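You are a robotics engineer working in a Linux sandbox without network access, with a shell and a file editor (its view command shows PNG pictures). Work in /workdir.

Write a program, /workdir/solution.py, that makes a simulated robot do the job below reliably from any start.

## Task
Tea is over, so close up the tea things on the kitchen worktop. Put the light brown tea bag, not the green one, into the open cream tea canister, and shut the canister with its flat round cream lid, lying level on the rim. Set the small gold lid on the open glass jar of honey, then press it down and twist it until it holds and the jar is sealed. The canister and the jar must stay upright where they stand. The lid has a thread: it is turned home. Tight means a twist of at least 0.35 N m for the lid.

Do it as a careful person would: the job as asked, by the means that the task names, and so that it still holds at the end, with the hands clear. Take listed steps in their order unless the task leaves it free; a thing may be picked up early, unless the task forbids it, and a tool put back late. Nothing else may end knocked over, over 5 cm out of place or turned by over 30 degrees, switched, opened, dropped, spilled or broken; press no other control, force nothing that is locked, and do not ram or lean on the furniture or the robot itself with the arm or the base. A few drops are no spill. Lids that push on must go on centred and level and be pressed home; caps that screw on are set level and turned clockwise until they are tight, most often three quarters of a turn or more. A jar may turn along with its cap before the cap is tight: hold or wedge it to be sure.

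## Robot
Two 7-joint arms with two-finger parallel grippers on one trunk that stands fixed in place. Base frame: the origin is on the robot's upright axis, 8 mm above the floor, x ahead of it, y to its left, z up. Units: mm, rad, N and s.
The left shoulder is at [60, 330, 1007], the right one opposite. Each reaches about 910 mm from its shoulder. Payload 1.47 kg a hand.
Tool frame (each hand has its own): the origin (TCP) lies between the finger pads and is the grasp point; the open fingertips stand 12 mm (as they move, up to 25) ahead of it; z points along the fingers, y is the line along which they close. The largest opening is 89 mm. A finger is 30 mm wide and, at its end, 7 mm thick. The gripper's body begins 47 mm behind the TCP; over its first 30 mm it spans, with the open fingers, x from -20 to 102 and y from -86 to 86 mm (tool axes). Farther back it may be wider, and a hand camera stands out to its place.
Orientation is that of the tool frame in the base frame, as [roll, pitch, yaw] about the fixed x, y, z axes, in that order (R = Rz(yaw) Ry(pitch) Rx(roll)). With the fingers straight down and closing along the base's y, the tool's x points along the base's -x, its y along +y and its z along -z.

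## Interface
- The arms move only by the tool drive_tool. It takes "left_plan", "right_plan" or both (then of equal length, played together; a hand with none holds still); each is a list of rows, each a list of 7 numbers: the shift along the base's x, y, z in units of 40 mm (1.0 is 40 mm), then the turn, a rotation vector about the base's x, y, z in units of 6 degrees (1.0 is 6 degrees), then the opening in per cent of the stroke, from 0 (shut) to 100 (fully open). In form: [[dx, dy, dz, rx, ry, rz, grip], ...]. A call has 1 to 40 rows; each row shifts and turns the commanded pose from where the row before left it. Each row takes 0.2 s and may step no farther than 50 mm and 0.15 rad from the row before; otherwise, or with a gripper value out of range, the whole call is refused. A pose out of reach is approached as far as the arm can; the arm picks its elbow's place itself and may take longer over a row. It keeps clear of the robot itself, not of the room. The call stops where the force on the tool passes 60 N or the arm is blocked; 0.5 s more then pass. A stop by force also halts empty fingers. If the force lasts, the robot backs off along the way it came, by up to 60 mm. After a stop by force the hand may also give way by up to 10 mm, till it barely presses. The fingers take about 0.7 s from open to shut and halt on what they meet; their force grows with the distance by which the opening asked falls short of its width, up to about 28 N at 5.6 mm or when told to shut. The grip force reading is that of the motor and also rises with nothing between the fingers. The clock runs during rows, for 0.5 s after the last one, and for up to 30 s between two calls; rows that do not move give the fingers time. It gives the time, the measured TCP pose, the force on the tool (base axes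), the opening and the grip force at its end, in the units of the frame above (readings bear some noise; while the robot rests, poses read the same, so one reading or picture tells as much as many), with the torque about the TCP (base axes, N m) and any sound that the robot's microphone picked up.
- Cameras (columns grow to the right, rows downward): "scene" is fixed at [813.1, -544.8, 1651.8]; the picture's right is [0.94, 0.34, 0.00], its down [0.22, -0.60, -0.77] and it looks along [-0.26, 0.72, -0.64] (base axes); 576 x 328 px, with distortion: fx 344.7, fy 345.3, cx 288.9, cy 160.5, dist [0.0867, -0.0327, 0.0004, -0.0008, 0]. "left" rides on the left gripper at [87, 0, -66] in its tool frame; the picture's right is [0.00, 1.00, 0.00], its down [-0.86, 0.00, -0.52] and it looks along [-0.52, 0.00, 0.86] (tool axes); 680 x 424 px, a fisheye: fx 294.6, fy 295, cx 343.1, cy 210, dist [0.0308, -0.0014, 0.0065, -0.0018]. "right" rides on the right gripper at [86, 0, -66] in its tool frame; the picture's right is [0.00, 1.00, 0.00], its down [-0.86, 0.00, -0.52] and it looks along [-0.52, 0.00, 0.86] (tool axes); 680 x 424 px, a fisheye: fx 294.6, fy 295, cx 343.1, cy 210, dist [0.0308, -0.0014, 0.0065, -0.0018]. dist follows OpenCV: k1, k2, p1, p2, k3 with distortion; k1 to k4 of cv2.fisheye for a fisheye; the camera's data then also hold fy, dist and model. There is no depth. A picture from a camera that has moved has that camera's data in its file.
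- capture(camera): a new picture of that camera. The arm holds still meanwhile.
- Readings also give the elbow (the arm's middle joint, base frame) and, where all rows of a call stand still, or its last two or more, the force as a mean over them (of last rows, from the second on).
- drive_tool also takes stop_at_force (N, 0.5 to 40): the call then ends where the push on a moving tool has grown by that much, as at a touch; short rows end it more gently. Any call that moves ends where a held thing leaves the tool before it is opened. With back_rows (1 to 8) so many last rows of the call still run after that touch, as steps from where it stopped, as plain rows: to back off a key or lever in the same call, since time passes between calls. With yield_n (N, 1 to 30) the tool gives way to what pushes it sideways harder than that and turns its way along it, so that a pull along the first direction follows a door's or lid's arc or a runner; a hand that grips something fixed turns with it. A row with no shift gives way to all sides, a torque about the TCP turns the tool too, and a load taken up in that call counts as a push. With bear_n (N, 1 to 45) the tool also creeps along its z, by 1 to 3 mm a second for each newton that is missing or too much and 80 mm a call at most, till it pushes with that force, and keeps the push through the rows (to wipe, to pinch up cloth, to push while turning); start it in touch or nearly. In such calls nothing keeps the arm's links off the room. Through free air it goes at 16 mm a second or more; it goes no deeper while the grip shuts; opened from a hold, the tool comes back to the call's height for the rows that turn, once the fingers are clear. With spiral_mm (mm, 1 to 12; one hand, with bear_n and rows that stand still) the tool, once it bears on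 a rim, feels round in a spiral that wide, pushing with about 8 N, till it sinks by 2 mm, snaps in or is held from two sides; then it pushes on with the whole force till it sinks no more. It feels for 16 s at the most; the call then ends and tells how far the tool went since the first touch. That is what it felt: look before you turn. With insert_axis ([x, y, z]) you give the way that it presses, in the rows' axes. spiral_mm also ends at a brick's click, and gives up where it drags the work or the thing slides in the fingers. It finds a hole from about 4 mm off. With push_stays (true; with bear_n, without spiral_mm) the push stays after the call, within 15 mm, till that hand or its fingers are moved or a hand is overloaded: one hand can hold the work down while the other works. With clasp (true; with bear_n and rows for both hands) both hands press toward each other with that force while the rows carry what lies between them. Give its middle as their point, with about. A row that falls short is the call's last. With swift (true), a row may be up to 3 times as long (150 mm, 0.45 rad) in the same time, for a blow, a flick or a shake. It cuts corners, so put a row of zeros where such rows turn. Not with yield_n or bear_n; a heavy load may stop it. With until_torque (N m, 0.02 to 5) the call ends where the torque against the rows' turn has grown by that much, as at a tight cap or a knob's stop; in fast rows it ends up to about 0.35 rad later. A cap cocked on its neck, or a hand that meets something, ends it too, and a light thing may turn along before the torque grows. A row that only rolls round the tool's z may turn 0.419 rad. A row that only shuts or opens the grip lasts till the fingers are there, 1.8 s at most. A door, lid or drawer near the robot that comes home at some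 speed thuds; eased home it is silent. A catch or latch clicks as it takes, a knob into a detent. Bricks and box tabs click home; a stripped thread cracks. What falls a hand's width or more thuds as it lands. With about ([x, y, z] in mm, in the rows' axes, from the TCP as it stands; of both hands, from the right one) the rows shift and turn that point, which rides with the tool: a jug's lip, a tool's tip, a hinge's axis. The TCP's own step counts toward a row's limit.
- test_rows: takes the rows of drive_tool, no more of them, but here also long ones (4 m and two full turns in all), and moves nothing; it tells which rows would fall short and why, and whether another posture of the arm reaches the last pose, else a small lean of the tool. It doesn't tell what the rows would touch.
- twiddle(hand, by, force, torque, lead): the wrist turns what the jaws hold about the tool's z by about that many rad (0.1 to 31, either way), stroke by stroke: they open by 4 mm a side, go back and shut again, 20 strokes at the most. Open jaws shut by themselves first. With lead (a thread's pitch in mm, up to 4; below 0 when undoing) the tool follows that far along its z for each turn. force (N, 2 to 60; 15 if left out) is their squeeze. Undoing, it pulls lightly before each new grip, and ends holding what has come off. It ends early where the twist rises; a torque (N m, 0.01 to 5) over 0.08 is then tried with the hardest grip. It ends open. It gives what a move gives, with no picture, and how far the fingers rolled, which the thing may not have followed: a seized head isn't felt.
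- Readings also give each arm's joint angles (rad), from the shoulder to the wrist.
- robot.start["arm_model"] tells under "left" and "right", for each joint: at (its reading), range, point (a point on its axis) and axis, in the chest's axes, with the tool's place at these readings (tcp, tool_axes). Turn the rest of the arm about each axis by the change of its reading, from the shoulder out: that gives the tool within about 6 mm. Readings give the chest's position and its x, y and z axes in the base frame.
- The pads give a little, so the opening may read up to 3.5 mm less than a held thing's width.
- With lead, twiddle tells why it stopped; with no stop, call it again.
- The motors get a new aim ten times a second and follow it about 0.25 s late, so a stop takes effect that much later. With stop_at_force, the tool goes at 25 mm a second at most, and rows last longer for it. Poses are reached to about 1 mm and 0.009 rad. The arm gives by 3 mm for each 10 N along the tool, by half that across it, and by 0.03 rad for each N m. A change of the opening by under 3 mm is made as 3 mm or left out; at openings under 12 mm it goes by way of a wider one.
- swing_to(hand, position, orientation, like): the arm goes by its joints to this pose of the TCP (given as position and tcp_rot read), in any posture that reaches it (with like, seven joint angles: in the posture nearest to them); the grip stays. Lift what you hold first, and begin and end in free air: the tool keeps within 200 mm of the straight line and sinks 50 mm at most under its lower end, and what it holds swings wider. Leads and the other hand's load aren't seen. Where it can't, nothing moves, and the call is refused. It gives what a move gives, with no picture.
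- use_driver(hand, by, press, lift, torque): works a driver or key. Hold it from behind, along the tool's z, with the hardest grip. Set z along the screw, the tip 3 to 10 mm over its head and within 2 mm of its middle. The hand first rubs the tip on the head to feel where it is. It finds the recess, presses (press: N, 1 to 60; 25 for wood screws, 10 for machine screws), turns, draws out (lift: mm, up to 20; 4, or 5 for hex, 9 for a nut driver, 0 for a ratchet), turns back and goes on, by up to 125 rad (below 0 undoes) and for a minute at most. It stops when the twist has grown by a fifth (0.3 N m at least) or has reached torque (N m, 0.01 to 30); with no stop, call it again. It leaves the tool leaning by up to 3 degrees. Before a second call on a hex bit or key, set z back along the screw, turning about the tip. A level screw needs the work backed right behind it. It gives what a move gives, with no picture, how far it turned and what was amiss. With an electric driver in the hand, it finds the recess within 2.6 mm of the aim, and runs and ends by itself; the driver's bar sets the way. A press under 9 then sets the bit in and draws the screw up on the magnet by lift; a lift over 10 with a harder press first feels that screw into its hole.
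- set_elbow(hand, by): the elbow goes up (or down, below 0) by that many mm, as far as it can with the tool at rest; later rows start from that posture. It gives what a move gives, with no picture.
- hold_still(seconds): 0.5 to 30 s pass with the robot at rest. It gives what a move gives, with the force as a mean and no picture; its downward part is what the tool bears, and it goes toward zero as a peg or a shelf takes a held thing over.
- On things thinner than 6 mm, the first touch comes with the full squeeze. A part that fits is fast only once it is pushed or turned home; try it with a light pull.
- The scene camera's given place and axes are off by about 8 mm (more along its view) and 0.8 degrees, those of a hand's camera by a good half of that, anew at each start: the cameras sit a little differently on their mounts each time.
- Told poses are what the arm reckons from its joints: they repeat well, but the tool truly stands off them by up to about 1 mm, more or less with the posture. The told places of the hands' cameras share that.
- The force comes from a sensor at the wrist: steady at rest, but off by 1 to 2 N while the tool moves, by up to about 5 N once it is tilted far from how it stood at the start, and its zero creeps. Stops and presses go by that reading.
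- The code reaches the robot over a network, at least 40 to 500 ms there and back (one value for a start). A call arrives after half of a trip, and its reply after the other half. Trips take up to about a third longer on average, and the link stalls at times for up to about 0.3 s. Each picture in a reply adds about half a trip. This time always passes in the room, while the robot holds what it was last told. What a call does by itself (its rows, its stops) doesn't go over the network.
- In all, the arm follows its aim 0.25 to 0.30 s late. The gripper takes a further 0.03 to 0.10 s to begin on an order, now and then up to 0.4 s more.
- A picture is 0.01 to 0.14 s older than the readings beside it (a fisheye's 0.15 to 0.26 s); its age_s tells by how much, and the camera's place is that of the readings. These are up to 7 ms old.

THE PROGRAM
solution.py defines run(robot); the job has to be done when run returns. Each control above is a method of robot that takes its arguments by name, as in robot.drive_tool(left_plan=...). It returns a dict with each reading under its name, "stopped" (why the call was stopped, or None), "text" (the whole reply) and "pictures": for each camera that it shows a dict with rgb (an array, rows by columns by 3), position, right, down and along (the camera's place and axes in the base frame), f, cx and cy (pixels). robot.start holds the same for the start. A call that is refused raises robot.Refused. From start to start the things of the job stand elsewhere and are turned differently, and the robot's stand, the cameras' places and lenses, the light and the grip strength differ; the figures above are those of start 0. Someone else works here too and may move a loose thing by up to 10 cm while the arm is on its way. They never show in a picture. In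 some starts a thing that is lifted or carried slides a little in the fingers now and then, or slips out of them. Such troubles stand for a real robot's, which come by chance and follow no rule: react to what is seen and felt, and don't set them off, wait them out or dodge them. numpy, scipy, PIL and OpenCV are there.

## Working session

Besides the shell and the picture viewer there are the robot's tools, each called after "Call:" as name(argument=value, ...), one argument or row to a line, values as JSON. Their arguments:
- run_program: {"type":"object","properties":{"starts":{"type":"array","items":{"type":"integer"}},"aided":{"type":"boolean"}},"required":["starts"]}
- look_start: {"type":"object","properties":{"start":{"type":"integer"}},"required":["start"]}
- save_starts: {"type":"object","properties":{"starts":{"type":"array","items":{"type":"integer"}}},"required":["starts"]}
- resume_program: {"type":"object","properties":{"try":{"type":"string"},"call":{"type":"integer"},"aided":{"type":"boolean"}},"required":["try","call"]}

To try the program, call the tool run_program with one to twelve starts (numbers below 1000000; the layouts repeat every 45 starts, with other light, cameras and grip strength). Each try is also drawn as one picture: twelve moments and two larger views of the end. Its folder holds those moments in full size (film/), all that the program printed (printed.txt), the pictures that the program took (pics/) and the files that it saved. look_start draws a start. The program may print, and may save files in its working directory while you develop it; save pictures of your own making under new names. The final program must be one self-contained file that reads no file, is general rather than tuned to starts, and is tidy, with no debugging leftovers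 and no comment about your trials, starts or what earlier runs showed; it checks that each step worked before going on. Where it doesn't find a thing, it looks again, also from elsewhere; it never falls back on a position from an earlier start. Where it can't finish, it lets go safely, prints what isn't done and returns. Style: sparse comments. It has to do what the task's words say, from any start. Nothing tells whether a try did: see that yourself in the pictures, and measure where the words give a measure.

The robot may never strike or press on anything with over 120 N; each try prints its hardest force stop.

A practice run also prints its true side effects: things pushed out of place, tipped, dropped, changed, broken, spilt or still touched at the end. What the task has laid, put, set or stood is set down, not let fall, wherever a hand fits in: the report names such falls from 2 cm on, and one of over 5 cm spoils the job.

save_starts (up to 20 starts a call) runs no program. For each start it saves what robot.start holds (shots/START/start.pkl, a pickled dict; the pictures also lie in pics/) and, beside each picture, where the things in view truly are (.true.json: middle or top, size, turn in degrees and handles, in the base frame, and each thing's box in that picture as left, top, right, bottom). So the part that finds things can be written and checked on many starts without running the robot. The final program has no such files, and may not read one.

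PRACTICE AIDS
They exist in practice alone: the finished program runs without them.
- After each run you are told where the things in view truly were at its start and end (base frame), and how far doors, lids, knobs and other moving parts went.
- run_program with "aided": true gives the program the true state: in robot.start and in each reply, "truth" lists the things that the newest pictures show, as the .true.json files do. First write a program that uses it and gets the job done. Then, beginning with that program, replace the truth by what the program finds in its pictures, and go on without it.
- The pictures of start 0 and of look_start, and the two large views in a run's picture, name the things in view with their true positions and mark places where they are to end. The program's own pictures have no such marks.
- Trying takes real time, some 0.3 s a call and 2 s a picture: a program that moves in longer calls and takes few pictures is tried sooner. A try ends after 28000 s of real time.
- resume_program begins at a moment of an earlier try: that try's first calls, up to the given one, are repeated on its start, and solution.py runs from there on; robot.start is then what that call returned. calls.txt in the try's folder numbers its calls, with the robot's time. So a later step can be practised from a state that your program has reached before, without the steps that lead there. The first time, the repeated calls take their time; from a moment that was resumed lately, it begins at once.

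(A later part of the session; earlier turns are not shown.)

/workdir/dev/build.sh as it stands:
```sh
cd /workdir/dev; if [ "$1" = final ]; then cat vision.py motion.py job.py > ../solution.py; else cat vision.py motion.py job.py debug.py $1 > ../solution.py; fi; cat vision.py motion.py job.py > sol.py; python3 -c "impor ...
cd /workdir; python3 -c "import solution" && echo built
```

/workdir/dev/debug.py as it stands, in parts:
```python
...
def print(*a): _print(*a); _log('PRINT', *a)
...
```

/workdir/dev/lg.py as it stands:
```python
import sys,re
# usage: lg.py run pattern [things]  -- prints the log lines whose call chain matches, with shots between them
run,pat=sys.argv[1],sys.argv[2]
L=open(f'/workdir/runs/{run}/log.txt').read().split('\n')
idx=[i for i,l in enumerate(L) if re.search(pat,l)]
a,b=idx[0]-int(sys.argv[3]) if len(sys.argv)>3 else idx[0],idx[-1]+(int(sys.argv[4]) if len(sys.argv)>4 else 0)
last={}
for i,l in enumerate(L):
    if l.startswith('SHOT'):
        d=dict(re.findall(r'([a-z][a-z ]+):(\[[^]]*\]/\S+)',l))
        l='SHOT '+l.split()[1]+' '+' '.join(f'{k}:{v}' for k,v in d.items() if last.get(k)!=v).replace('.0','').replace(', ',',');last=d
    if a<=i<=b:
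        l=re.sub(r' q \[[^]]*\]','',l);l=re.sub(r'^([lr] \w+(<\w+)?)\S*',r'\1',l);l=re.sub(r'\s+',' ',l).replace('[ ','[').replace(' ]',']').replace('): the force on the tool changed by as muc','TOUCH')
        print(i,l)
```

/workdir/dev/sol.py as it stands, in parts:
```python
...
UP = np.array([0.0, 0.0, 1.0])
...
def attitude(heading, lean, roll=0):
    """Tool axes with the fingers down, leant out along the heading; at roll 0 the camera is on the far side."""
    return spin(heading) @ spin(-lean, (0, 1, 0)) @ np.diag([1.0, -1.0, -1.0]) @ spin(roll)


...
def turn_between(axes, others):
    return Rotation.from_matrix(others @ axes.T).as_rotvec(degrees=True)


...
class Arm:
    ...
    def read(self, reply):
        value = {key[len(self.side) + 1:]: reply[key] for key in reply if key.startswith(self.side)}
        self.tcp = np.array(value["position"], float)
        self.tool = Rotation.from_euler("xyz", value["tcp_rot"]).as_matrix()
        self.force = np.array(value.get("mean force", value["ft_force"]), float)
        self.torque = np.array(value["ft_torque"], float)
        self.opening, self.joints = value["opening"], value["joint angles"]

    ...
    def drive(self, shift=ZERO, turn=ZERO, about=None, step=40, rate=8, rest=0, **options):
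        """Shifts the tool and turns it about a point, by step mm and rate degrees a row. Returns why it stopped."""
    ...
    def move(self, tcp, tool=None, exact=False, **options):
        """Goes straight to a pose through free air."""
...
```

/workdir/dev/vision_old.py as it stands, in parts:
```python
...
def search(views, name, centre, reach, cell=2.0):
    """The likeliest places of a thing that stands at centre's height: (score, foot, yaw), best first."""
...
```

View /workdir/runs/088_start2118/film.png

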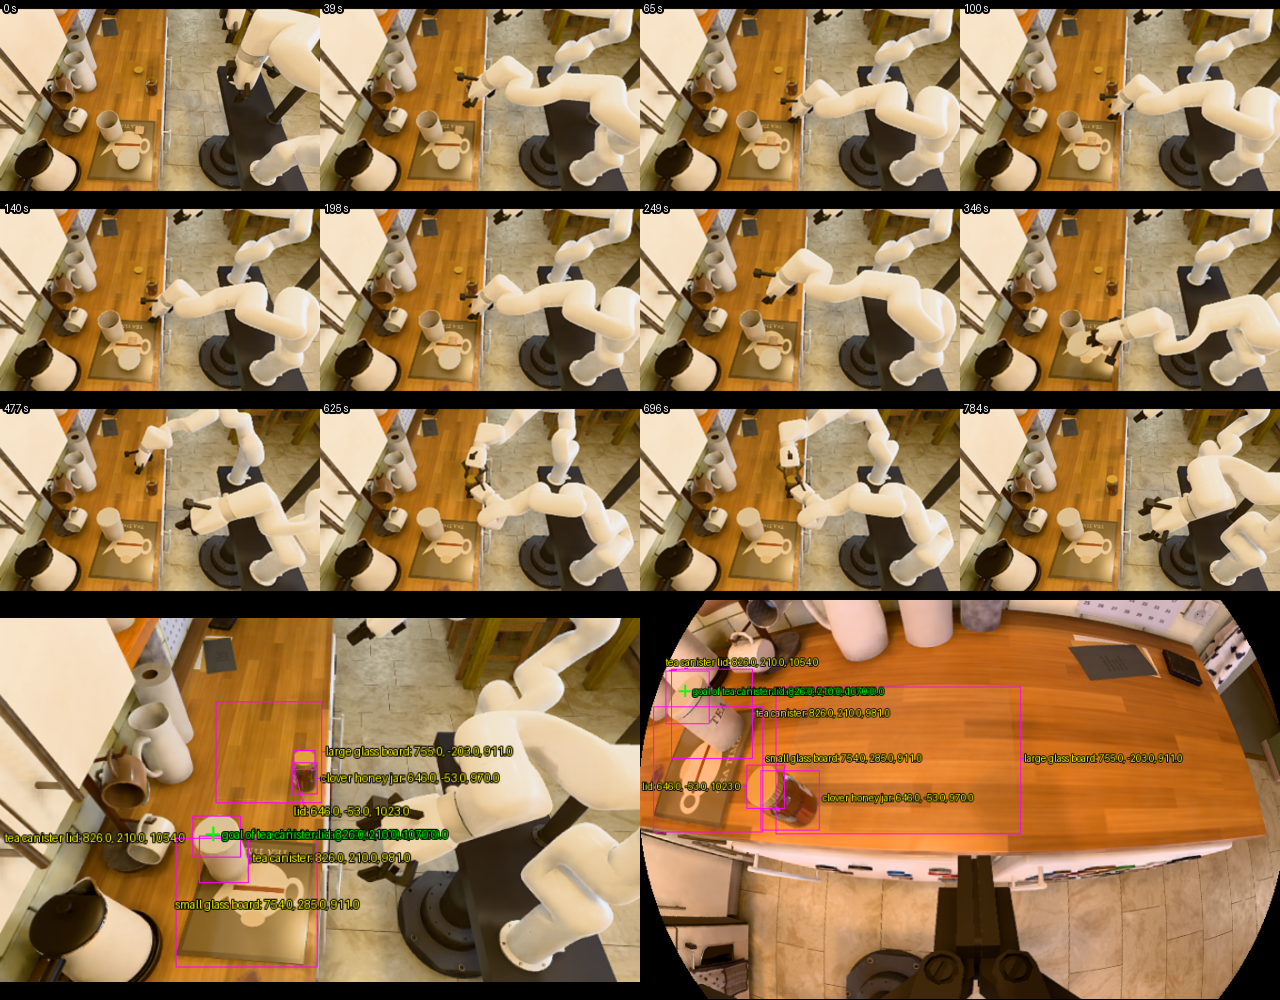

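```bash
cd /workdir/dev; python3 lg.py 089_start2118 . 2>/dev/null | sed -n 1,70p | cut -c1-230 | grep -v "^[0-9]* SHOT"; ls /workdir/runs | tail -5
```

```text
0 l move<find_things p [494.8 446.3 1217.6] d [0. -0.6 1.2] F [0.1 -0.8 -0.4] Tz 0.09 op 88.7 G 0.1 
2 l move<find_things p [494.4 212.6 1217.1] d [-0.4 -233.7 -0.5] F [-0.2 -0.8 -0.7] Tz 0.08 op 88.7 G 0.1 
4 l move<find_things p [510.7 331.1 1217.2] d [16.3 118.5 0.1] F [0. -1.2 -0.5] Tz 0.14 op 40.0 G 0.0 
6 r move<find_things p [494.7 -213.5 1217.] d [-0.1 0.3 0.1] F [-0.1 0.2 -0.2] Tz -0.02 op 88.7 G 0.0 
8 r move<find_things p [494.6 -446.5 1217.1] d [-0.1 -233. 0.1] F [0.1 -0.2 -0.4] Tz 0.02 op 88.7 G 0.1 
10 r move<find_things p [510.1 -329.3 1217.] d [15.5 117.2 -0.1] F [-0.1 0. 0.] Tz -0.01 op 40.0 G 0.0 
12 NOTE canister True [833.4 216.3 913.7] err [2.4 1.3 0.2]
13 NOTE cream lid True [735.9 348.5 913.8] err [2.9 1.5 -0.2]
14 NOTE tea bag True [702.9 198.8 913.5] err [1.9 1.8 -0.]
15 NOTE honey jar True [650.8 -52.5 913.9] err [1.8 0.5 0.4]
16 NOTE gold lid True [746.3 -223.6 914.3] err [2.3 -0.6 0.8]
17 l move<travel p [777.9 153.7 1124.2] d [37.6 -9. -39.2] F [-0.3 -0.9 -0.6] Tz 0.06 op 88.7 G 0.0 
19 l move<travel p [788.9 224.2 1123.4] d [11. 70.5 -0.8] F [0. -0.6 -0.4] Tz 0.04 op 88.7 G 0.1 
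21 NOTE canister True [832.4 216.4 913.4] err [1.4 1.4 -0.1]
22 CALL look_into_canister False
23 l move<travel p [644.5 138.2 1123.9] d [-144.4 -86. 0.5] F [-0.1 -0.6 -0.7] Tz 0.04 op 88.7 G 0.1 
25 l move<travel p [659.5 208.4 1124.3] d [15. 70.2 0.4] F [0. -0.6 -0.3] Tz 0.05 op 88.7 G 0.1 
27 NOTE tea bag True [702.6 198.9 912.2] err [1.6 1.9 -1.3]
28 l move<travel p [704.3 197.7 1123.4] d [44.8 -10.7 -0.9] F [-0.1 -0.6 -0.7] Tz 0.05 op 62.0 G 0.0 
29 l move<travel p [702.9 199.7 982.8] d [-1.4 2. -140.6] F [-0.1 -0.5 -0.3] Tz 0.03 op 62.0 G 0.1 
31 STILL tea bag True ['0.95', '0.92', '0.90'] err [1.5 1.4 0.5]
32 l reach_for<pick p [704.5 197.5 948.1] d [1.6 -2.2 -34.7] F [0. -0.3 -0.3] Tz 0.02 op 62.0 G 0.1 
33 l move<reach_for p [703.4 198.9 944.8] d [-1.1 1.4 -3.3] F [0.2 -0.8 0.] Tz 0.05 op 62.0 G 0.0 
34 l move<reach_for p [704.4 198.6 945.1] d [1. -0.3 0.3] F [0.2 -0.7 -0.2] Tz 0.05 op 62.0 G 0.1 
36 STILL tea bag False ['0.95', '0.90', '0.22'] err [41.5 -67.6 0.5]
37 l move<travel p [704.2 198.8 1124.3] d [-0.2 0.2 179.2] F [0.4 -0.7 -0.1] Tz 0.04 op 88.7 G 0.1 
38 l move<travel p [644.6 138.2 1123.6] d [-59.6 -60.6 -0.7] F [0.2 -0.6 -0.3] Tz 0.04 op 88.7 G 0.1 
40 l move<travel p [657.9 207.9 1123.9] d [13.3 69.7 0.3] F [0.2 -0.9 -0.7] Tz 0.06 op 88.7 G 0.1 
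42 NOTE tea bag True [663.1 266.4 913.7] err [2.1 0.4 0.2]
43 l move<travel p [664.8 266.5 1124.] d [6.9 58.6 0.1] F [0.1 -0.7 -0.2] Tz 0.04 op 62.0 G 0.1 
44 l move<travel p [664.5 265.6 983.6] d [-0.3 -0.9 -140.4] F [0.2 -0.7 -0.5] Tz 0.04 op 62.0 G 0.1 
46 STILL tea bag True ['0.98', '0.83', '0.74'] err [1.8 0.8 0.7]
47 l reach_for<pick p [663.4 266.7 947.2] d [-1.1 1.1 -36.4] F [0.1 -0.7 -0.4] Tz 0.06 op 62.0 G 0.0 
48 l move<reach_for p [664.3 266.6 946.] d [0.9 -0.1 -1.2] F [0.1 -0.5 -0.5] Tz 0.04 op 62.0 G 0.0 
50 STILL tea bag True ['0.95', '0.83', '0.80'] err [1.7 0.4 1.2]
51 l touch<pick p [664.5 266.6 939.3] d [0.2 0. -6.7] F [0.5 -0.4 0.1] Tz 0.03 op 62.0 G 0.2 TOUCH
52 l touch<pick p [664.3 266.6 939.3] d [-0.2 0. 0.] F [0.2 -0.5 0.4] Tz 0.03 op 62.0 G 0.1 : the force on the tool changed by as much
53 l pick<put_in_tea_bag p [664.1 266.6 942.5] d [-0.2 0. 3.2] F [-0.1 -0.7 -0.7] Tz 0.04 op 62.0 G 0.1 
54 l jaws<pick p [664.3 266.7 943.5] d [0.2 0.1 1.] F [-0. -0.6 0.2] Tz 0.04 op 38.8 G 2.4 
55 l move<pick p [664. 266.9 972.3] d [-0.3 0.2 28.8] F [0.2 -0.4 -0.6] Tz 0.03 op 38.8 G 2.6 
56 l move<travel p [663.8 267. 1123.6] d [-0.2 0.1 151.3] F [0.1 -0.6 -0.2] Tz 0.04 op 38.8 G 1.9 
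57 l move<travel p [830.9 216.9 1123.1] d [167.1 -50.1 -0.5] F [-0.3 -0.8 -0.7] Tz 0.07 op 38.8 G 2.3 
58 l move<travel p [830.7 216.4 1112.7] d [-0.2 -0.5 -10.4] F [0.3 -0.9 -0.5] Tz 0.06 op 38.8 G 2.6 
60 HELD tea bag [-16.2 0. 24.1] from [-15.7 0. 24.4] share 0.82 tilt -6.6 7 err [1.2 1.8 1.1]
61 STILL canister True ['0.94', '0.90', '0.69'] err [1.4 1.4 -0.]
62 l move<put_in_tea_bag p [831.7 216.5 1107.4] d [1. 0.1 -5.3] F [-0.1 -0.8 -0.7] Tz 0.06 op 38.8 G 2.2 
63 l put_in_tea_bag<guarded p [832. 216.4 1058.9] d [0.3 -0.1 -48.5] F [-0.2 -0.7 -0.4] Tz 0.05 op 38.8 G 2.5 
64 l jaws<release p [832.1 216.4 1059.1] d [0.1 0. 0.2] F [-0.1 -0.6 -0.5] Tz 0.06 op 48.7 G 0.1 
65 CALL release []
66 l move<put_in_tea_bag p [830.9 216.2 1107.4] d [-1.2 -0.2 48.3] F [0.3 -0.6 -0.5] Tz 0.03 op 48.7 G 0.1 
67 l jaws<put_in_tea_bag p [830.9 216.3 1107.5] d [0. 0.1 0.1] F [0.1 -0.6 -0.4] Tz 0.03 op 69.8 G 0.0 
68 l move<travel p [830.8 216.4 1124.3] d [-0.1 0.1 16.8] F [-0.1 -0.5 -0.5] Tz 0.04 op 88.7 G 0.1 
69 l move<travel p [777.5 153.8 1123.4] d [-53.3 -62.6 -0.9] F [0.1 -0.1 -0.3] Tz 0.00 op 88.7 G 0.1 
088_start8264
088_start9410
088_start98765
089_start2118
089_start3377
```

Call:
resume_program(
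  try="088_start3377",
  call=78,
  aided=true,
)

```text
start 3377: the program ran to its end; ended at 146 s after 28 calls; force stops 0; side effects: none; picture: runs/091_start3377/film.png
truly, at the start (base frame, mm): breakfast tea bag middle [670.0, 241.0, 921.0], turned 3.0 degrees; tea canister middle [799.0, 268.0, 985.0], turned 3.0 degrees; tea canister lid middle [692.0, 393.0, 931.0], turned 3.0 degrees; clover honey jar middle [697.0, 22.0, 974.0], turned -70.0 degrees
truly, at the end (base frame, mm): tea canister middle [805.0, 267.0, 985.0], turned 2.0 degrees; tea canister lid middle [806.0, 267.0, 1062.0], turned -9.0 degrees; clover honey jar middle [697.0, 22.0, 974.0], turned -70.0 degrees
truly, parts that move: kettle lid turns from 0 (shut) to 82 (open) degrees: -0 at the start, -0 to -0 on the way, -0 at the end; cutlery unit right drawer slides from 0 (shut) to 417 (open) mm: 0 at the start, 0 to 0 on the way, 0 at the end; cutlery unit left drawer slides from 0 (shut) to 417 (open) mm: 0 at the start, 0 to 0 on the way, 0 at the end
t: 110.8
left_position: [744.9, 274.0, 1083.0]
left_tcp_rot: [2.218, -0.003, 1.483]
left_ft_force: [2.1, -0.3, 2.2]
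left_ft_torque: [0.05, 0.66, 0.01]
left_opening: 21.4
left_gripper_force: 28.0
left_joint angles: [-0.014, 0.208, 0.094, 1.911, -0.073, 0.101, 1.62]
left_elbow: [171.9, 327.0, 1283.0]
right_position: [510.0, -330.0, 1217.0]
right_tcp_rot: [-3.141, -0.876, 0.0]
right_ft_force: [1.7, 0.8, -0.9]
right_ft_torque: [-0.08, 0.06, -0.07]
right_opening: 39.9
right_gripper_force: 0.1
right_joint angles: [-0.63, -0.742, 0.442, 2.283, 0.641, 0.728, -0.459]
right_elbow: [-58.0, -215.8, 1254.9]
left joints allow a turn about the tool's z of: [5.411, -2.269]
chest position: [-0.1, -0.1, 1007.0]
chest axes: [[1.0, 0.0, 0.0], [0.0, 1.0, 0.0], [0.0, 0.0, 1.0]]
0 p [ 745.   274.  1083.1] F [2.19, -0.22, 1.98] T [0.05, 0.64, 0.0] op 21.4 [([801.0, 267.0, 985.0], 0), ([802.0, 267.0, 1063.0], 4)]
1 p [ 745.1  273.7 1085.9] F [2.64, -0.5, 1.0] T [0.08, 0.65, 0.03] op 21.1 [([799.0, 268.0, 987.0], 2), ([803.0, 267.0, 1064.0], 6)]
2 p [ 745.5  274.  1088.5] F [2.48, -0.41, 0.68] T [0.07, 0.69, 0.0] op 20.8 [([796.0, 268.0, 988.0], 4), ([803.0, 267.0, 1066.0], 8)]
3 p [ 745.6  274.1 1091.4] F [2.48, -0.37, 0.48] T [0.09, 0.71, 0.03] op 20.5 [([794.0, 268.0, 990.0], 6), ([803.0, 267.0, 1067.0], 10)]
4 p [ 745.8  274.1 1094.4] F [2.6, -0.44, 0.51] T [0.08, 0.76, 0.0] op 20.5 [([793.0, 268.0, 992.0], 7), ([803.0, 267.0, 1069.0], 11)]
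down p [ 745.2  273.9 1091.6] F [2.76, -0.37, 3.61] T [0.05, 0.34, 0.01] op 20.5 [([793.0, 269.0, 990.0], 6), ([803.0, 267.0, 1067.0], 10)]
off p [ 738.5  274.5 1101.6] F [1.75, -0.82, 1.42] T [0.11, 0.36, 0.06] op 43.6 [([805.0, 267.0, 985.0], 0), ([806.0, 267.0, 1062.0], 4)]
```

```bash
cd /workdir/dev; cat > easestat.py <<'E'
import glob,re,sys
import numpy as np
for f in sorted(glob.glob('/workdir/runs/0[78]*/log.txt')):
    L=open(f).read().split('\n')
    op=lambda s: float(re.search(r' op (\S+)',s).group(1))
    Fz=lambda s: float(re.search(r' F \[([^]]*)\]',s).group(1).split()[2])
    D=[s for s in L if ' op ' in s]
    i=0
    while i<len(D):
        if 'ease_on<l' in D[i]:
            j=i
            while j<len(D) and 'ease_on<l' in D[j]: j+=1
            o=[op(s) for s in D[i-1:j]]
            if np.ptp(o)>0.35: print(f.split('/')[3], o[0], ' '.join('%s:%.1f'%(s.split()[1][:2],op(s)-o[0]) for s in D[i:j]))
            i=j
        i+=1
E
python3 easestat.py; cat > x12.py <<'E'

def run(robot):
    print(robot.start['left_opening'], robot.start['left_position'], robot.start['left_ft_force'])
    r = robot.capture(camera='left'); t = {x['name']: x for x in r['truth']}
    print([(t[n]['centre'], t[n]['tilt']) for n in ('tea canister', 'tea canister lid') if n in t])
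E
sh build.sh x12.py
```

```text
072_start402 18.9 mo:0.0 mo:0.0 mo:0.0 mo:0.0 to:-0.4 ea:-0.4 ea:-0.4
072_start404 19.2 mo:0.0 mo:0.0 to:-0.4 ea:-0.4 ea:-0.4
072_start406 19.5 mo:0.0 mo:0.0 to:0.0 ea:0.0 ea:-0.4
073_start415 21.6 mo:-0.8 mo:-0.8 mo:-0.8 to:-0.8 ea:-0.8 ea:-0.8
073_start421 19.6 mo:0.0 mo:0.0 mo:0.0 mo:0.0 to:0.0 ea:-0.4 ea:-0.4
078_start415 20.0 mo:0.0 mo:0.0 mo:0.0 to:0.0 ea:0.0 ea:-0.4
086_start429 19.7 mo:0.0 mo:0.0 to:0.0 ea:0.0 ea:-0.5
087_start437 19.2 mo:0.0 mo:0.0 to:0.0 ea:0.0 ea:-0.5
087_start441 22.8 mo:-0.4 mo:-0.4 to:-0.4 ea:-0.4 ea:-0.4
087_start444 20.1 mo:0.0 mo:0.0 mo:0.0 to:-0.6 ea:-0.6 ea:-0.6
087_start467 19.6 mo:0.0 mo:0.0 mo:-0.4 to:-0.4 ea:-0.4 ea:-0.4
089_start3377 22.1 mo:0.0 mo:0.0 to:0.0 ea:0.0 ea:-0.7
built
```

Call:
resume_program(
  try="088_start3377",
  call=73,
  aided=true,
)

```text
start 3377: the program ran to its end; ended at 101 s after 1 calls; force stops 0; side effects: tea canister lid is still touched; picture: runs/092_start3377/film.png
truly, at the start (base frame, mm): breakfast tea bag middle [670.0, 241.0, 921.0], turned 3.0 degrees; tea canister middle [799.0, 268.0, 985.0], turned 3.0 degrees; tea canister lid middle [692.0, 393.0, 931.0], turned 3.0 degrees; clover honey jar middle [697.0, 22.0, 974.0], turned -70.0 degrees
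truly, at the end (base frame, mm): breakfast tea bag middle [798.0, 267.0, 925.0], turned -5.0 degrees; tea canister middle [799.0, 268.0, 985.0], turned 3.0 degrees; tea canister lid middle [798.0, 269.0, 1109.0], turned -8.0 degrees; clover honey jar middle [697.0, 22.0, 974.0], turned -70.0 degrees; small glass board middle [725.0, 334.0, 915.0], turned 3.0 degrees; brown mug middle [978.0, 209.0, 1187.0], turned -67.0 degrees; white mug middle [975.0, 237.0, 997.0], turned -92.0 degrees; kettle lid middle [977.0, 493.0, 1127.0], turned to -0.0 degrees (shut 0.0, open 82.0); grey mug middle [1045.0, 164.0, 1087.0], turned 8.0 degrees; mug tree middle [1027.0, 215.0, 1088.0], turned 3.0 degrees; kettle middle [976.0, 520.0, 1026.0], turned 93.0 degrees; kettle base middle [978.0, 489.0, 924.0], turned 93.0 degrees; lid middle [741.0, -176.0, 925.0], turned 3.0 degrees; cutlery unit right drawer middle [781.0, 463.0, 774.0], slid to 0.0 (shut 0.0, open 417.0); large glass board middle [750.0, -155.0, 915.0], turned 3.0 degrees; white jug middle [1033.0, -10.0, 1018.0], turned 83.0 degrees
truly, parts that move: kettle lid turns from 0 (shut) to 82 (open) degrees: -0 at the start, -0 to -0 on the way, -0 at the end; cutlery unit right drawer slides from 0 (shut) to 417 (open) mm: 0 at the start, 0 to 0 on the way, 0 at the end; cutlery unit left drawer slides from 0 (shut) to 417 (open) mm: 0 at the start, 0 to 0 on the way, 0 at the end
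21.4 [743.4, 276.0, 1134.7] [2.5, -0.5, 1.8]
[([799.0, 268.0, 985.0], 0), ([798.0, 270.0, 1109.0], 9)]
```

Call:
resume_program(
  try="088_start3377",
  call=76,
  aided=true,
)

```text
start 3377: the program ran to its end; ended at 107 s after 1 calls; force stops 0; side effects: tea canister lid is still touched; picture: runs/093_start3377/film.png
truly, at the start (base frame, mm): breakfast tea bag middle [670.0, 241.0, 921.0], turned 3.0 degrees; tea canister middle [799.0, 268.0, 985.0], turned 3.0 degrees; tea canister lid middle [692.0, 393.0, 931.0], turned 3.0 degrees; clover honey jar middle [697.0, 22.0, 974.0], turned -70.0 degrees
truly, at the end (base frame, mm): tea canister middle [799.0, 268.0, 985.0], turned 3.0 degrees; tea canister lid middle [798.0, 268.0, 1068.0], turned -8.0 degrees; clover honey jar middle [697.0, 22.0, 974.0], turned -70.0 degrees; small glass board middle [725.0, 334.0, 915.0], turned 3.0 degrees; brown mug middle [978.0, 209.0, 1187.0], turned -67.0 degrees; white mug middle [975.0, 237.0, 997.0], turned -92.0 degrees; mug tree middle [1027.0, 215.0, 1088.0], turned 3.0 degrees; kettle lid middle [977.0, 493.0, 1127.0], turned to -0.0 degrees (shut 0.0, open 82.0); grey mug middle [1045.0, 164.0, 1087.0], turned 8.0 degrees; kettle middle [976.0, 520.0, 1026.0], turned 93.0 degrees; kettle base middle [978.0, 489.0, 924.0], turned 93.0 degrees; cutlery unit right drawer middle [781.0, 463.0, 774.0], slid to 0.0 (shut 0.0, open 417.0); lid middle [741.0, -176.0, 925.0], turned 3.0 degrees; large glass board middle [750.0, -155.0, 915.0], turned 3.0 degrees; white jug middle [1033.0, -10.0, 1018.0], turned 83.0 degrees
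truly, parts that move: kettle lid turns from 0 (shut) to 82 (open) degrees: -0 at the start, -0 to -0 on the way, -0 at the end; cutlery unit right drawer slides from 0 (shut) to 417 (open) mm: 0 at the start, 0 to 0 on the way, 0 at the end
21.4 [743.0, 275.1, 1093.9] [2.1, -0.3, 1.9]
[([799.0, 268.0, 985.0], 0), ([798.0, 268.0, 1068.0], 9)]
```

```bash
cd /workdir/dev; sed -n 29,36p /workdir/runs/089_start2118/log.txt | grep -v SHOT | cut -c1-250; cat > wob.py <<'E'
import glob,re,sys
import numpy as np
from collections import Counter
rows=[]
for f in sorted(glob.glob('/workdir/runs/0[678]*/log.txt')):
    D=[s for s in open(f).read().split('\n')]
    v=lambda s,k: np.array(re.search(r' %s \[([^]]*)\]'%k,s).group(1).split(),float)
    run=0
    for i,s in enumerate(D):
        if ' q [' in s and s.split()[1].startswith('move') and i and D[i-1].split()[:2]==s.split()[:2] and np.linalg.norm(v(s,'d'))<6:
            run+=1
            if run==3: print(f.split('/')[3],i,s.split()[1][:36],v(s,'q'),[round(float(np.linalg.norm(v(x,'d'))),1) for x in D[i-2:i+1]])
        else: run=0
E
python3 wob.py | awk '{print}' | tail -70
```

```text
l move<travel<reach_for<pick<put_in_tea_bag<guarde p [ 704.3  197.7 1123.4] d [ 44.8 -10.7  -0.9] F [-0.1 -0.6 -0.7] Tz 0.05 op 62.0 G 0.0 q [ 0.3  0.2 -0.   1.5 -0.1  0.9  0.3] 
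l move<travel<reach_for<pick<put_in_tea_bag<guarde p [702.9 199.7 982.8] d [  -1.4    2.  -140.6] F [-0.1 -0.5 -0.3] Tz 0.03 op 62.0 G 0.1 q [ 0.3  0.3 -0.   1.8 -0.2  0.5  0.4] 
STILL tea bag True ['0.95', '0.92', '0.90'] err [1.5 1.4 0.5]
l reach_for<pick<put_in_tea_bag<guarded<accomplish p [704.5 197.5 948.1] d [  1.6  -2.2 -34.7] F [ 0.  -0.3 -0.3] Tz 0.02 op 62.0 G 0.1 q [ 0.3  0.3 -0.   1.9 -0.2  0.4  0.4] 
l move<reach_for<pick<put_in_tea_bag<guarded<accom p [703.4 198.9 944.8] d [-1.1  1.4 -3.3] F [ 0.2 -0.8  0. ] Tz 0.05 op 62.0 G 0.0 q [ 0.3  0.3 -0.   1.9 -0.2  0.4  0.4] 
l move<reach_for<pick<put_in_tea_bag<guarded<accom p [704.4 198.6 945.1] d [ 1.  -0.3  0.3] F [ 0.2 -0.7 -0.2] Tz 0.05 op 62.0 G 0.1 q [ 0.3  0.4 -0.1  1.9 -0.2  0.4  0.4] 
086_start427 177 move<ease_on<set_on_gold_lid<guarded [ 0.3  0.5  0.   1.2 -0.   1.1  0. ] [0.6, 0.5, 0.4]
086_start427 249 move<ease_on<set_on_gold_lid<guarded [ 0.2  0.4  0.   1.4 -0.   0.9  0. ] [1.4, 2.0, 1.8]
086_start427 297 move<screw<tighten_gold_lid<guarded< [-0.6  0.8  0.9  1.3  0.6  1.1 -1.7] [1.8, 1.7, 1.3]
086_start427 356 move<screw<tighten_gold_lid<guarded< [-0.6  0.8  0.9  1.3  0.5  1.1 -1.7] [1.7, 1.8, 0.8]
086_start428 76 move<reach_for<reach_for_flange<lay_ [-0.1  0.1 -0.1  2.5 -0.  -0.4  1.6] [1.2, 1.3, 1.4]
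086_start428 103 move<roll_off_rim<lift_onto_canister [ 0.2  0.3 -0.2  1.7  0.1  0.4  1.5] [4.1, 4.6, 3.2]
086_start428 219 move<screw<tighten_gold_lid<guarded< [ 0.   0.9  0.2  1.   1.3  0.9 -1.8] [0.3, 1.6, 1.3]
086_start428 290 move<screw<tighten_gold_lid<guarded< [ 0.1  0.9  0.1  1.   1.4  0.9 -1.8] [1.7, 1.5, 1.7]
086_start429 110 move<roll_off_rim<lift_onto_canister [-0.   0.4  0.1  1.5 -0.1  0.4  1.6] [4.8, 3.8, 5.1]
086_start430 75 move<reach_for<reach_for_flange<lay_ [ 0.   0.2  0.1  2.4  0.1 -0.4  1.5] [1.7, 1.5, 1.1]
086_start430 101 move<roll_off_rim<lift_onto_canister [0.3 0.4 0.  1.6 0.  0.3 1.6] [5.2, 5.0, 4.3]
086_start430 173 move<ease_on<set_on_gold_lid<guarded [ 0.2  0.3  0.2  1.4 -0.1  1.1  0. ] [2.2, 1.5, 1.3]
086_start430 215 move<screw<tighten_gold_lid<guarded< [-0.6  0.   0.9  2.1  1.9  0.3 -2.1] [3.4, 1.7, 1.9]
086_start430 240 move<screw<tighten_gold_lid<guarded< [-0.6  0.   1.   2.1  1.9  0.3 -2.1] [3.4, 2.2, 1.6]
086_start431 106 move<roll_off_rim<lift_onto_canister [0.3 0.2 0.  1.9 0.  0.3 1.5] [5.7, 4.6, 3.0]
086_start432 36 move<reach_for<pick<put_in_tea_bag<g [ 0.6  0.6 -0.1  1.5 -0.4  0.7  0.9] [1.3, 1.7, 1.5]
086_start432 100 move<roll_off_rim<lift_onto_canister [ 0.1  0.6  0.5  1.3 -0.5  0.5 -1.3] [5.0, 4.2, 5.3]
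086_start433 113 move<ease_on<lift_onto_canister<lay_ [ 0.3  0.2 -0.1  2.1 -0.4 -0.2  1.9] [2.0, 0.1, 1.6]
086_start433 122 move<roll_off_rim<lift_onto_canister [-0.2  0.3  0.5  1.8 -0.3  0.3  1.8] [4.6, 4.9, 3.6]
086_start433 179 move<reach_for<pick<set_on_gold_lid< [-0.7  0.7  0.7  1.5  0.4  1.1 -1.8] [1.4, 1.8, 1.7]
086_start434 100 move<roll_off_rim<lift_onto_canister [ 0.2  0.3  0.1  1.7 -0.1  0.3  1.6] [4.5, 4.0, 4.8]
086_start434 229 move<screw<tighten_gold_lid<guarded< [-0.5  0.8  0.6  1.2  0.7  1.3 -1.8] [1.6, 1.1, 1.7]
086_start434 244 move<screw<tighten_gold_lid<guarded< [-0.5  0.8  0.6  1.2  0.7  1.3 -1.8] [1.7, 1.1, 1.6]
086_start435 105 move<roll_off_rim<lift_onto_canister [ 0.2  0.4  0.1  1.5 -0.1  0.5  1.6] [2.5, 3.4, 3.2]
086_start435 218 move<screw<tighten_gold_lid<guarded< [-0.6  0.7  1.1  1.8  1.  -0.5 -1.5] [4.9, 1.2, 1.7]
086_start435 271 move<screw<tighten_gold_lid<guarded< [-0.6  0.8  0.8  1.3  0.6  0.9 -1.6] [0.1, 1.7, 1.3]
087_start436 100 move<roll_off_rim<lift_onto_canister [ 0.3  0.4 -0.2  1.5  0.2  0.4  1.5] [3.7, 4.5, 3.4]
087_start436 202 move<screw<tighten_gold_lid<guarded< [-0.3  1.1  1.   1.1  0.5  0.2 -1.4] [1.3, 1.9, 1.7]
087_start436 238 move<screw<tighten_gold_lid<guarded< [-0.3  1.1  1.   1.1  0.5  0.2 -1.4] [1.5, 1.5, 1.5]
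087_start436 290 move<screw<tighten_gold_lid<guarded< [-0.2  1.1  0.9  1.   0.6  0.3 -1.5] [2.5, 1.9, 2.0]
087_start436 324 move<screw<tighten_gold_lid<guarded< [-0.1  1.   0.9  1.1  0.8 -0.2 -1.5] [1.6, 1.9, 1.4]
087_start437 97 move<roll_off_rim<lift_onto_canister [ 0.4  0.3 -0.3  1.7  0.2  0.4  1.4] [4.5, 4.8, 3.6]
087_start438 84 move<reach_for<reach_for_flange<lay_ [-0.3  0.1  0.2  2.6  0.1 -0.5  1.5] [1.9, 1.7, 1.8]
087_start438 112 move<ease_on<lift_onto_canister<lay_ [ 0.   0.2  0.1  2.  -0.1 -0.1  1.7] [1.1, 1.8, 0.1]
087_start438 121 move<roll_off_rim<lift_onto_canister [ 0.   0.2  0.1  1.8 -0.1  0.3  1.6] [4.1, 3.6, 3.8]
087_start438 358 move<screw<tighten_gold_lid<guarded< [-0.3  1.   0.7  1.1  0.9  0.7 -1.7] [1.4, 1.4, 0.7]
087_start439 36 move<reach_for<pick<put_in_tea_bag<g [ 0.3  0.1  0.   2.1  0.4  0.4 -0.6] [1.5, 1.5, 2.2]
087_start439 99 move<roll_off_rim<lift_onto_canister [ 0.2  0.3  0.1  1.7 -0.   0.3  1.6] [5.7, 4.9, 3.9]
087_start439 156 move<reach_for<pick<set_on_gold_lid< [ 0.1  0.5 -0.   1.8 -0.3  0.2  0.3] [1.8, 1.7, 1.0]
087_start439 216 move<screw<tighten_gold_lid<guarded< [-0.1  0.6  0.7  1.6  1.1 -0.4 -1.3] [5.8, 1.5, 1.3]
087_start440 76 move<reach_for<reach_for_flange<lay_ [ 0.9  0.1 -0.7  2.6 -0.2 -0.5  1.8] [1.5, 0.9, 1.6]
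087_start440 101 move<roll_off_rim<lift_onto_canister [-0.1  0.3  0.5  1.6 -0.3  0.5  1.8] [3.8, 2.6, 3.9]
087_start440 219 move<screw<tighten_gold_lid<guarded< [-0.8  0.8  0.9  1.4  0.6  1.  -1.7] [1.4, 1.5, 1.5]
087_start441 103 move<roll_off_rim<lift_onto_canister [-0.   0.4  0.1  1.4 -0.1  0.6  1.6] [3.7, 2.7, 3.3]
087_start441 227 move<screw<tighten_gold_lid<guarded< [-0.   0.4  0.7  1.7  2.2 -0.  -2.4] [5.6, 1.4, 1.3]
087_start441 298 move<screw<tighten_gold_lid<guarded< [-0.3  0.8  0.8  1.3  0.7  1.1 -1.7] [1.1, 1.0, 1.6]
087_start442 49 move<reach_for<pick<put_in_tea_bag<g [-0.6  0.   0.7  2.2 -0.7  0.6  1.3] [1.9, 1.8, 1.5]
087_start442 112 move<roll_off_rim<lift_onto_canister [-0.1 -0.1 -0.1  2.2 -0.   0.3 -1.6] [3.3, 4.1, 4.0]
087_start443 36 move<reach_for<pick<put_in_tea_bag<g [ 0.2  0.   0.1  2.2 -0.5  0.4  0.8] [1.5, 1.4, 1.5]
087_start443 77 move<reach_for<reach_for_flange<lay_ [ 0.4 -0.2 -0.3  2.8  0.2 -0.4  1.4] [1.7, 1.6, 0.0]
087_start443 102 move<roll_off_rim<lift_onto_canister [ 0.5 -0.  -0.3  2.1 -0.   0.2  1.6] [5.8, 4.9, 4.6]
087_start443 251 move<screw<tighten_gold_lid<guarded< [-0.6  0.7  0.8  1.5  0.7  1.3 -1.8] [1.5, 1.5, 1.5]
087_start444 36 move<reach_for<pick<put_in_tea_bag<g [ 0.3  0.3  0.1  1.9 -0.4  0.4  0.5] [1.8, 1.1, 1.1]
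087_start444 91 move<reach_for<reach_for_flange<lay_ [ 0.4  0.2 -0.4  2.5 -0.1 -0.4  1.7] [2.1, 1.4, 1.5]
087_start444 136 move<roll_off_rim<lift_onto_canister [-0.1  0.2  0.3  1.8 -0.1  0.2  1.7] [4.8, 4.9, 5.2]
087_start444 298 move<screw<tighten_gold_lid<guarded< [-1.   0.9  1.4  1.6  0.   1.  -1.4] [1.2, 1.8, 1.7]
087_start451 40 move<reach_for<pick<put_in_tea_bag<g [-0.4  0.1  0.4  2.1 -0.7  0.7  1.4] [1.7, 1.5, 1.5]
087_start451 105 move<roll_off_rim<lift_onto_canister [-0.7  0.   0.5  2.  -0.1  0.4 -1.5] [3.7, 2.9, 3.0]
087_start451 215 move<screw<tighten_one_handed<tighte [-0.7 -0.   0.1  1.9  0.2  1.  -0.6] [1.8, 1.3, 1.7]
087_start460 108 move<roll_off_rim<lift_onto_canister [ 0.4  0.4 -0.2  1.6  0.1  0.4  1.5] [4.2, 3.5, 3.9]
087_start460 181 move<ease_on<set_on_gold_lid<guarded [ 0.3  0.6  0.1  1.1 -0.   1.1  0. ] [2.0, 1.8, 1.3]
087_start460 269 move<screw<tighten_gold_lid<guarded< [-0.5  0.8  0.8  1.2  0.6  1.2 -1.7] [1.7, 1.6, 1.5]
087_start467 98 move<roll_off_rim<lift_onto_canister [ 0.   0.2  0.1  1.7 -0.1  0.4  1.6] [4.7, 4.1, 3.5]
087_start467 237 move<screw<tighten_gold_lid<guarded< [-0.5  0.6  0.6  1.5  0.9  1.3 -1.9] [1.5, 1.7, 1.6]
087_start467 251 move<screw<tighten_gold_lid<guarded< [-0.4  0.6  0.5  1.5  0.9  1.4 -1.9] [1.3, 1.8, 1.5]
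089_start2118 113 move<roll_off_rim<lift_onto_canister [ 0.1  0.4  0.   1.6 -0.   0.4  1.6] [3.8, 4.2, 3.5]
089_start3377 118 move<roll_off_rim<lift_onto_canister [ 0.1  0.3  0.   1.7 -0.   0.5  1.6] [3.7, 4.5, 2.8]
089_start3377 233 move<screw<tighten_gold_lid<guarded< [ 0.8  0.6 -0.7  1.9 -0.8 -0.9  0.9] [1.8, 2.1, 2.1]
089_start3377 256 move<screw<tighten_gold_lid<guarded< [ 0.2  1.2 -0.5  0.5 -1.4 -1.3  1.6] [2.8, 0.1, 1.7]
089_start3377 295 move<screw<tighten_gold_lid<guarded< [ 0.6  0.5 -0.5  1.9 -0.8 -0.8  0.7] [1.9, 2.0, 2.0]
```

```bash
cd /workdir/dev; cat > x12.py <<'E'

def run(robot):
    arm = Arm(robot, 'left')
    tcp, tool = arm.tcp - 2 * UP, attitude(-1, 30)
    print(arm.tcp, turn_between(arm.tool, tool))
    for gain, rest in (1, 1), (0.5, 1), (1, 3):
        arm.move(tcp + 40 * UP, tool); arm.drive(tcp + 2 * UP - arm.tcp, step=5, stop_at_force=6)
        print('gain', gain, rest, arm.tcp - tcp, turn_between(tool, arm.tool))
        for i in range(6):
            arm.drive(gain * (tcp - arm.tcp), gain * turn_between(arm.tool, tool), rest=rest)
            print(arm.tcp - tcp, turn_between(tool, arm.tool), np.round(arm.joints, 3).tolist())
E
sh build.sh x12.py
```

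```text
built
```

Call:
resume_program(
  try="088_start2118",
  call=65,
)

```text
start 2118: the program ran to its end; ended at 144 s after 26 calls; force stops 0; side effects: glass saver1 is still touched; picture: runs/094_start2118/film.png
truly, at the start (base frame, mm): breakfast tea bag middle [701.0, 197.0, 917.0], turned -1.0 degrees; tea canister middle [831.0, 215.0, 981.0], turned -1.0 degrees; tea canister lid middle [733.0, 347.0, 927.0], turned -1.0 degrees; clover honey jar middle [649.0, -53.0, 970.0], turned 82.0 degrees
truly, at the end (base frame, mm): breakfast tea bag middle [730.0, 257.0, 917.0], turned -1.0 degrees; tea canister middle [827.0, 216.0, 981.0], turned -2.0 degrees; tea canister lid middle [732.0, 349.0, 927.0], turned -2.0 degrees; clover honey jar middle [649.0, -53.0, 970.0], turned 82.0 degrees; small glass board middle [760.0, 288.0, 911.0], turned -2.0 degrees; desert magnet middle [572.0, -92.0, 709.0], turned -91.0 degrees; vineyard magnet middle [574.0, 38.0, 636.0], turned -91.0 degrees; large glass board middle [755.0, -204.0, 911.0], turned -1.0 degrees; cutlery unit right drawer middle [826.0, 359.0, 771.0], slid to 0.0 (shut 0.0, open 417.0); lid middle [744.0, -223.0, 921.0], turned -1.0 degrees; white mug middle [1005.0, 173.0, 993.0], turned -96.0 degrees; river magnet middle [574.0, 76.0, 541.0], turned -91.0 degrees; safari magnet middle [571.0, -154.0, 614.0], turned -91.0 degrees; mug tree middle [1056.0, 148.0, 1084.0], turned -1.0 degrees; brown mug middle [1006.0, 144.0, 1183.0], turned -71.0 degrees
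truly, parts that move: kettle lid turns from 0 (shut) to 82 (open) degrees: -0 at the start, -0 to -0 on the way, -0 at the end; cutlery unit right drawer slides from 0 (shut) to 417 (open) mm: 0 at the start, 0 to 0 on the way, 0 at the end
[640.5 120.9 939. ] [-0.4  0.   1.2]
gain 1 1 [-0.2  0.4  2.4] [ 0.  -0.   0.3]
[-0.3  0.   2.1] [ 0.3 -0.  -0.1] [0.353, 0.244, 0.017, 2.005, -0.44, 0.433, 0.705]
[0.3 0.6 1.9] [ 0.2 -0.1  0.1] [0.353, 0.244, 0.016, 2.005, -0.442, 0.431, 0.71]
[0.6 0.  2.3] [-0.4  0.2 -0.1] [0.344, 0.246, 0.024, 2.004, -0.419, 0.429, 0.689]
[0.6 0.  1.8] [ 0.2 -0.2  0.2] [0.358, 0.248, 0.012, 2.004, -0.449, 0.431, 0.719]
[0.6 0.1 1.8] [ 0.3 -0.4  0.2] [0.358, 0.246, 0.01, 2.005, -0.454, 0.426, 0.723]
[0.8 0.7 1.6] [-0.1 -0.2  0. ] [0.351, 0.246, 0.016, 2.007, -0.438, 0.424, 0.707]
gain 0.5 1 [-0.1 -0.5  2.3] [-0.   0.3  0. ]
[ 0.1 -0.4  2.2] [0.1 0.3 0.1] [0.346, 0.246, 0.024, 2.0, -0.431, 0.44, 0.702]
[0.1 0.6 2.3] [ 0.1 -0.2 -0.2] [0.347, 0.244, 0.021, 2.007, -0.442, 0.428, 0.707]
[0.2 0.4 2.1] [ 0.3 -0.1 -0.1] [0.351, 0.246, 0.019, 2.005, -0.447, 0.431, 0.71]
[0.3 0.4 2. ] [ 0.4 -0.2  0. ] [0.353, 0.246, 0.017, 2.004, -0.45, 0.433, 0.714]
[0.4 0.4 2.4] [-0.2 -0.2 -0.1] [0.344, 0.244, 0.023, 2.007, -0.435, 0.424, 0.703]
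[0.5 0.5 2.3] [-0.1 -0.2  0. ] [0.346, 0.244, 0.021, 2.007, -0.438, 0.426, 0.707]
gain 1 3 [-0.3  0.   2.3] [-0.  -0.1 -0.1]
[ 0.2 -0.3  2.1] [ 0.2  0.2 -0.1] [0.346, 0.248, 0.026, 1.997, -0.438, 0.442, 0.703]
[ 0.5 -0.3  2. ] [0.2 0.  0.2] [0.347, 0.248, 0.024, 2.0, -0.442, 0.436, 0.712]
[0.6 1.1 2. ] [ 0.2 -0.2  0.1] [0.347, 0.246, 0.021, 2.005, -0.447, 0.429, 0.714]
[0.8 0.7 1.7] [ 0.3 -0.1  0.2] [0.351, 0.248, 0.019, 2.002, -0.452, 0.435, 0.719]
[0.6 0.4 1.9] [ 0.1 -0.2 -0. ] [0.346, 0.246, 0.021, 2.005, -0.445, 0.426, 0.71]
[0.5 0.3 1.8] [ 0.1 -0.4 -0. ] [0.349, 0.246, 0.019, 2.009, -0.45, 0.422, 0.717]
```

```bash
cd /workdir/runs/088_start2118/pics; ls *.png | head -60 | tr '\n' ' '; python3 -c "
from PIL import Image, ImageDraw
import glob
n=sorted(glob.glob('*_left.png'))[6:18]
W,H=510,318
m=Image.new('RGB',(W*3,H*4))
for i,k in enumerate(n):
    im=Image.open(k).convert('RGB').resize((W,H)); ImageDraw.Draw(im).text((5,5),k,fill='red'); m.paste(im,(i%3*W,i//3*H))
m.save('/workdir/dev/m2118.png')"
```

```text
000_left.png 000_right.png 000_scene.png 004_left.png 006_left.png 009_left.png 013_right.png 015_right.png 018_right.png 022_left.png 024_left.png 027_left.png 029_left.png 033_left.png 036_left.png 039_left.png 042_left.png 050_left.png 055_left.png 057_left.png 061_left.png 068_left.png 073_left.png 076_left.png 079_left.png 094_left.png 096_left.png 098_left.png 101_left.png 105_left.png 112_left.png 117_left.png 119_left.png 122_left.png 126_left.png 128_left.png 132_left.png 144_left.png 147_left.png 149_left.png 151_left.png 155_left.png 167_left.png 170_left.png 172_left.png 174_left.png 177_left.png 190_left.png 192_left.png 194_left.png 196_left.png 198_left.png 201_left.png 203_left.png 205_left.png 208_left.png 212_left.png 222_left.png 231_left.png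 233_left.png 
```

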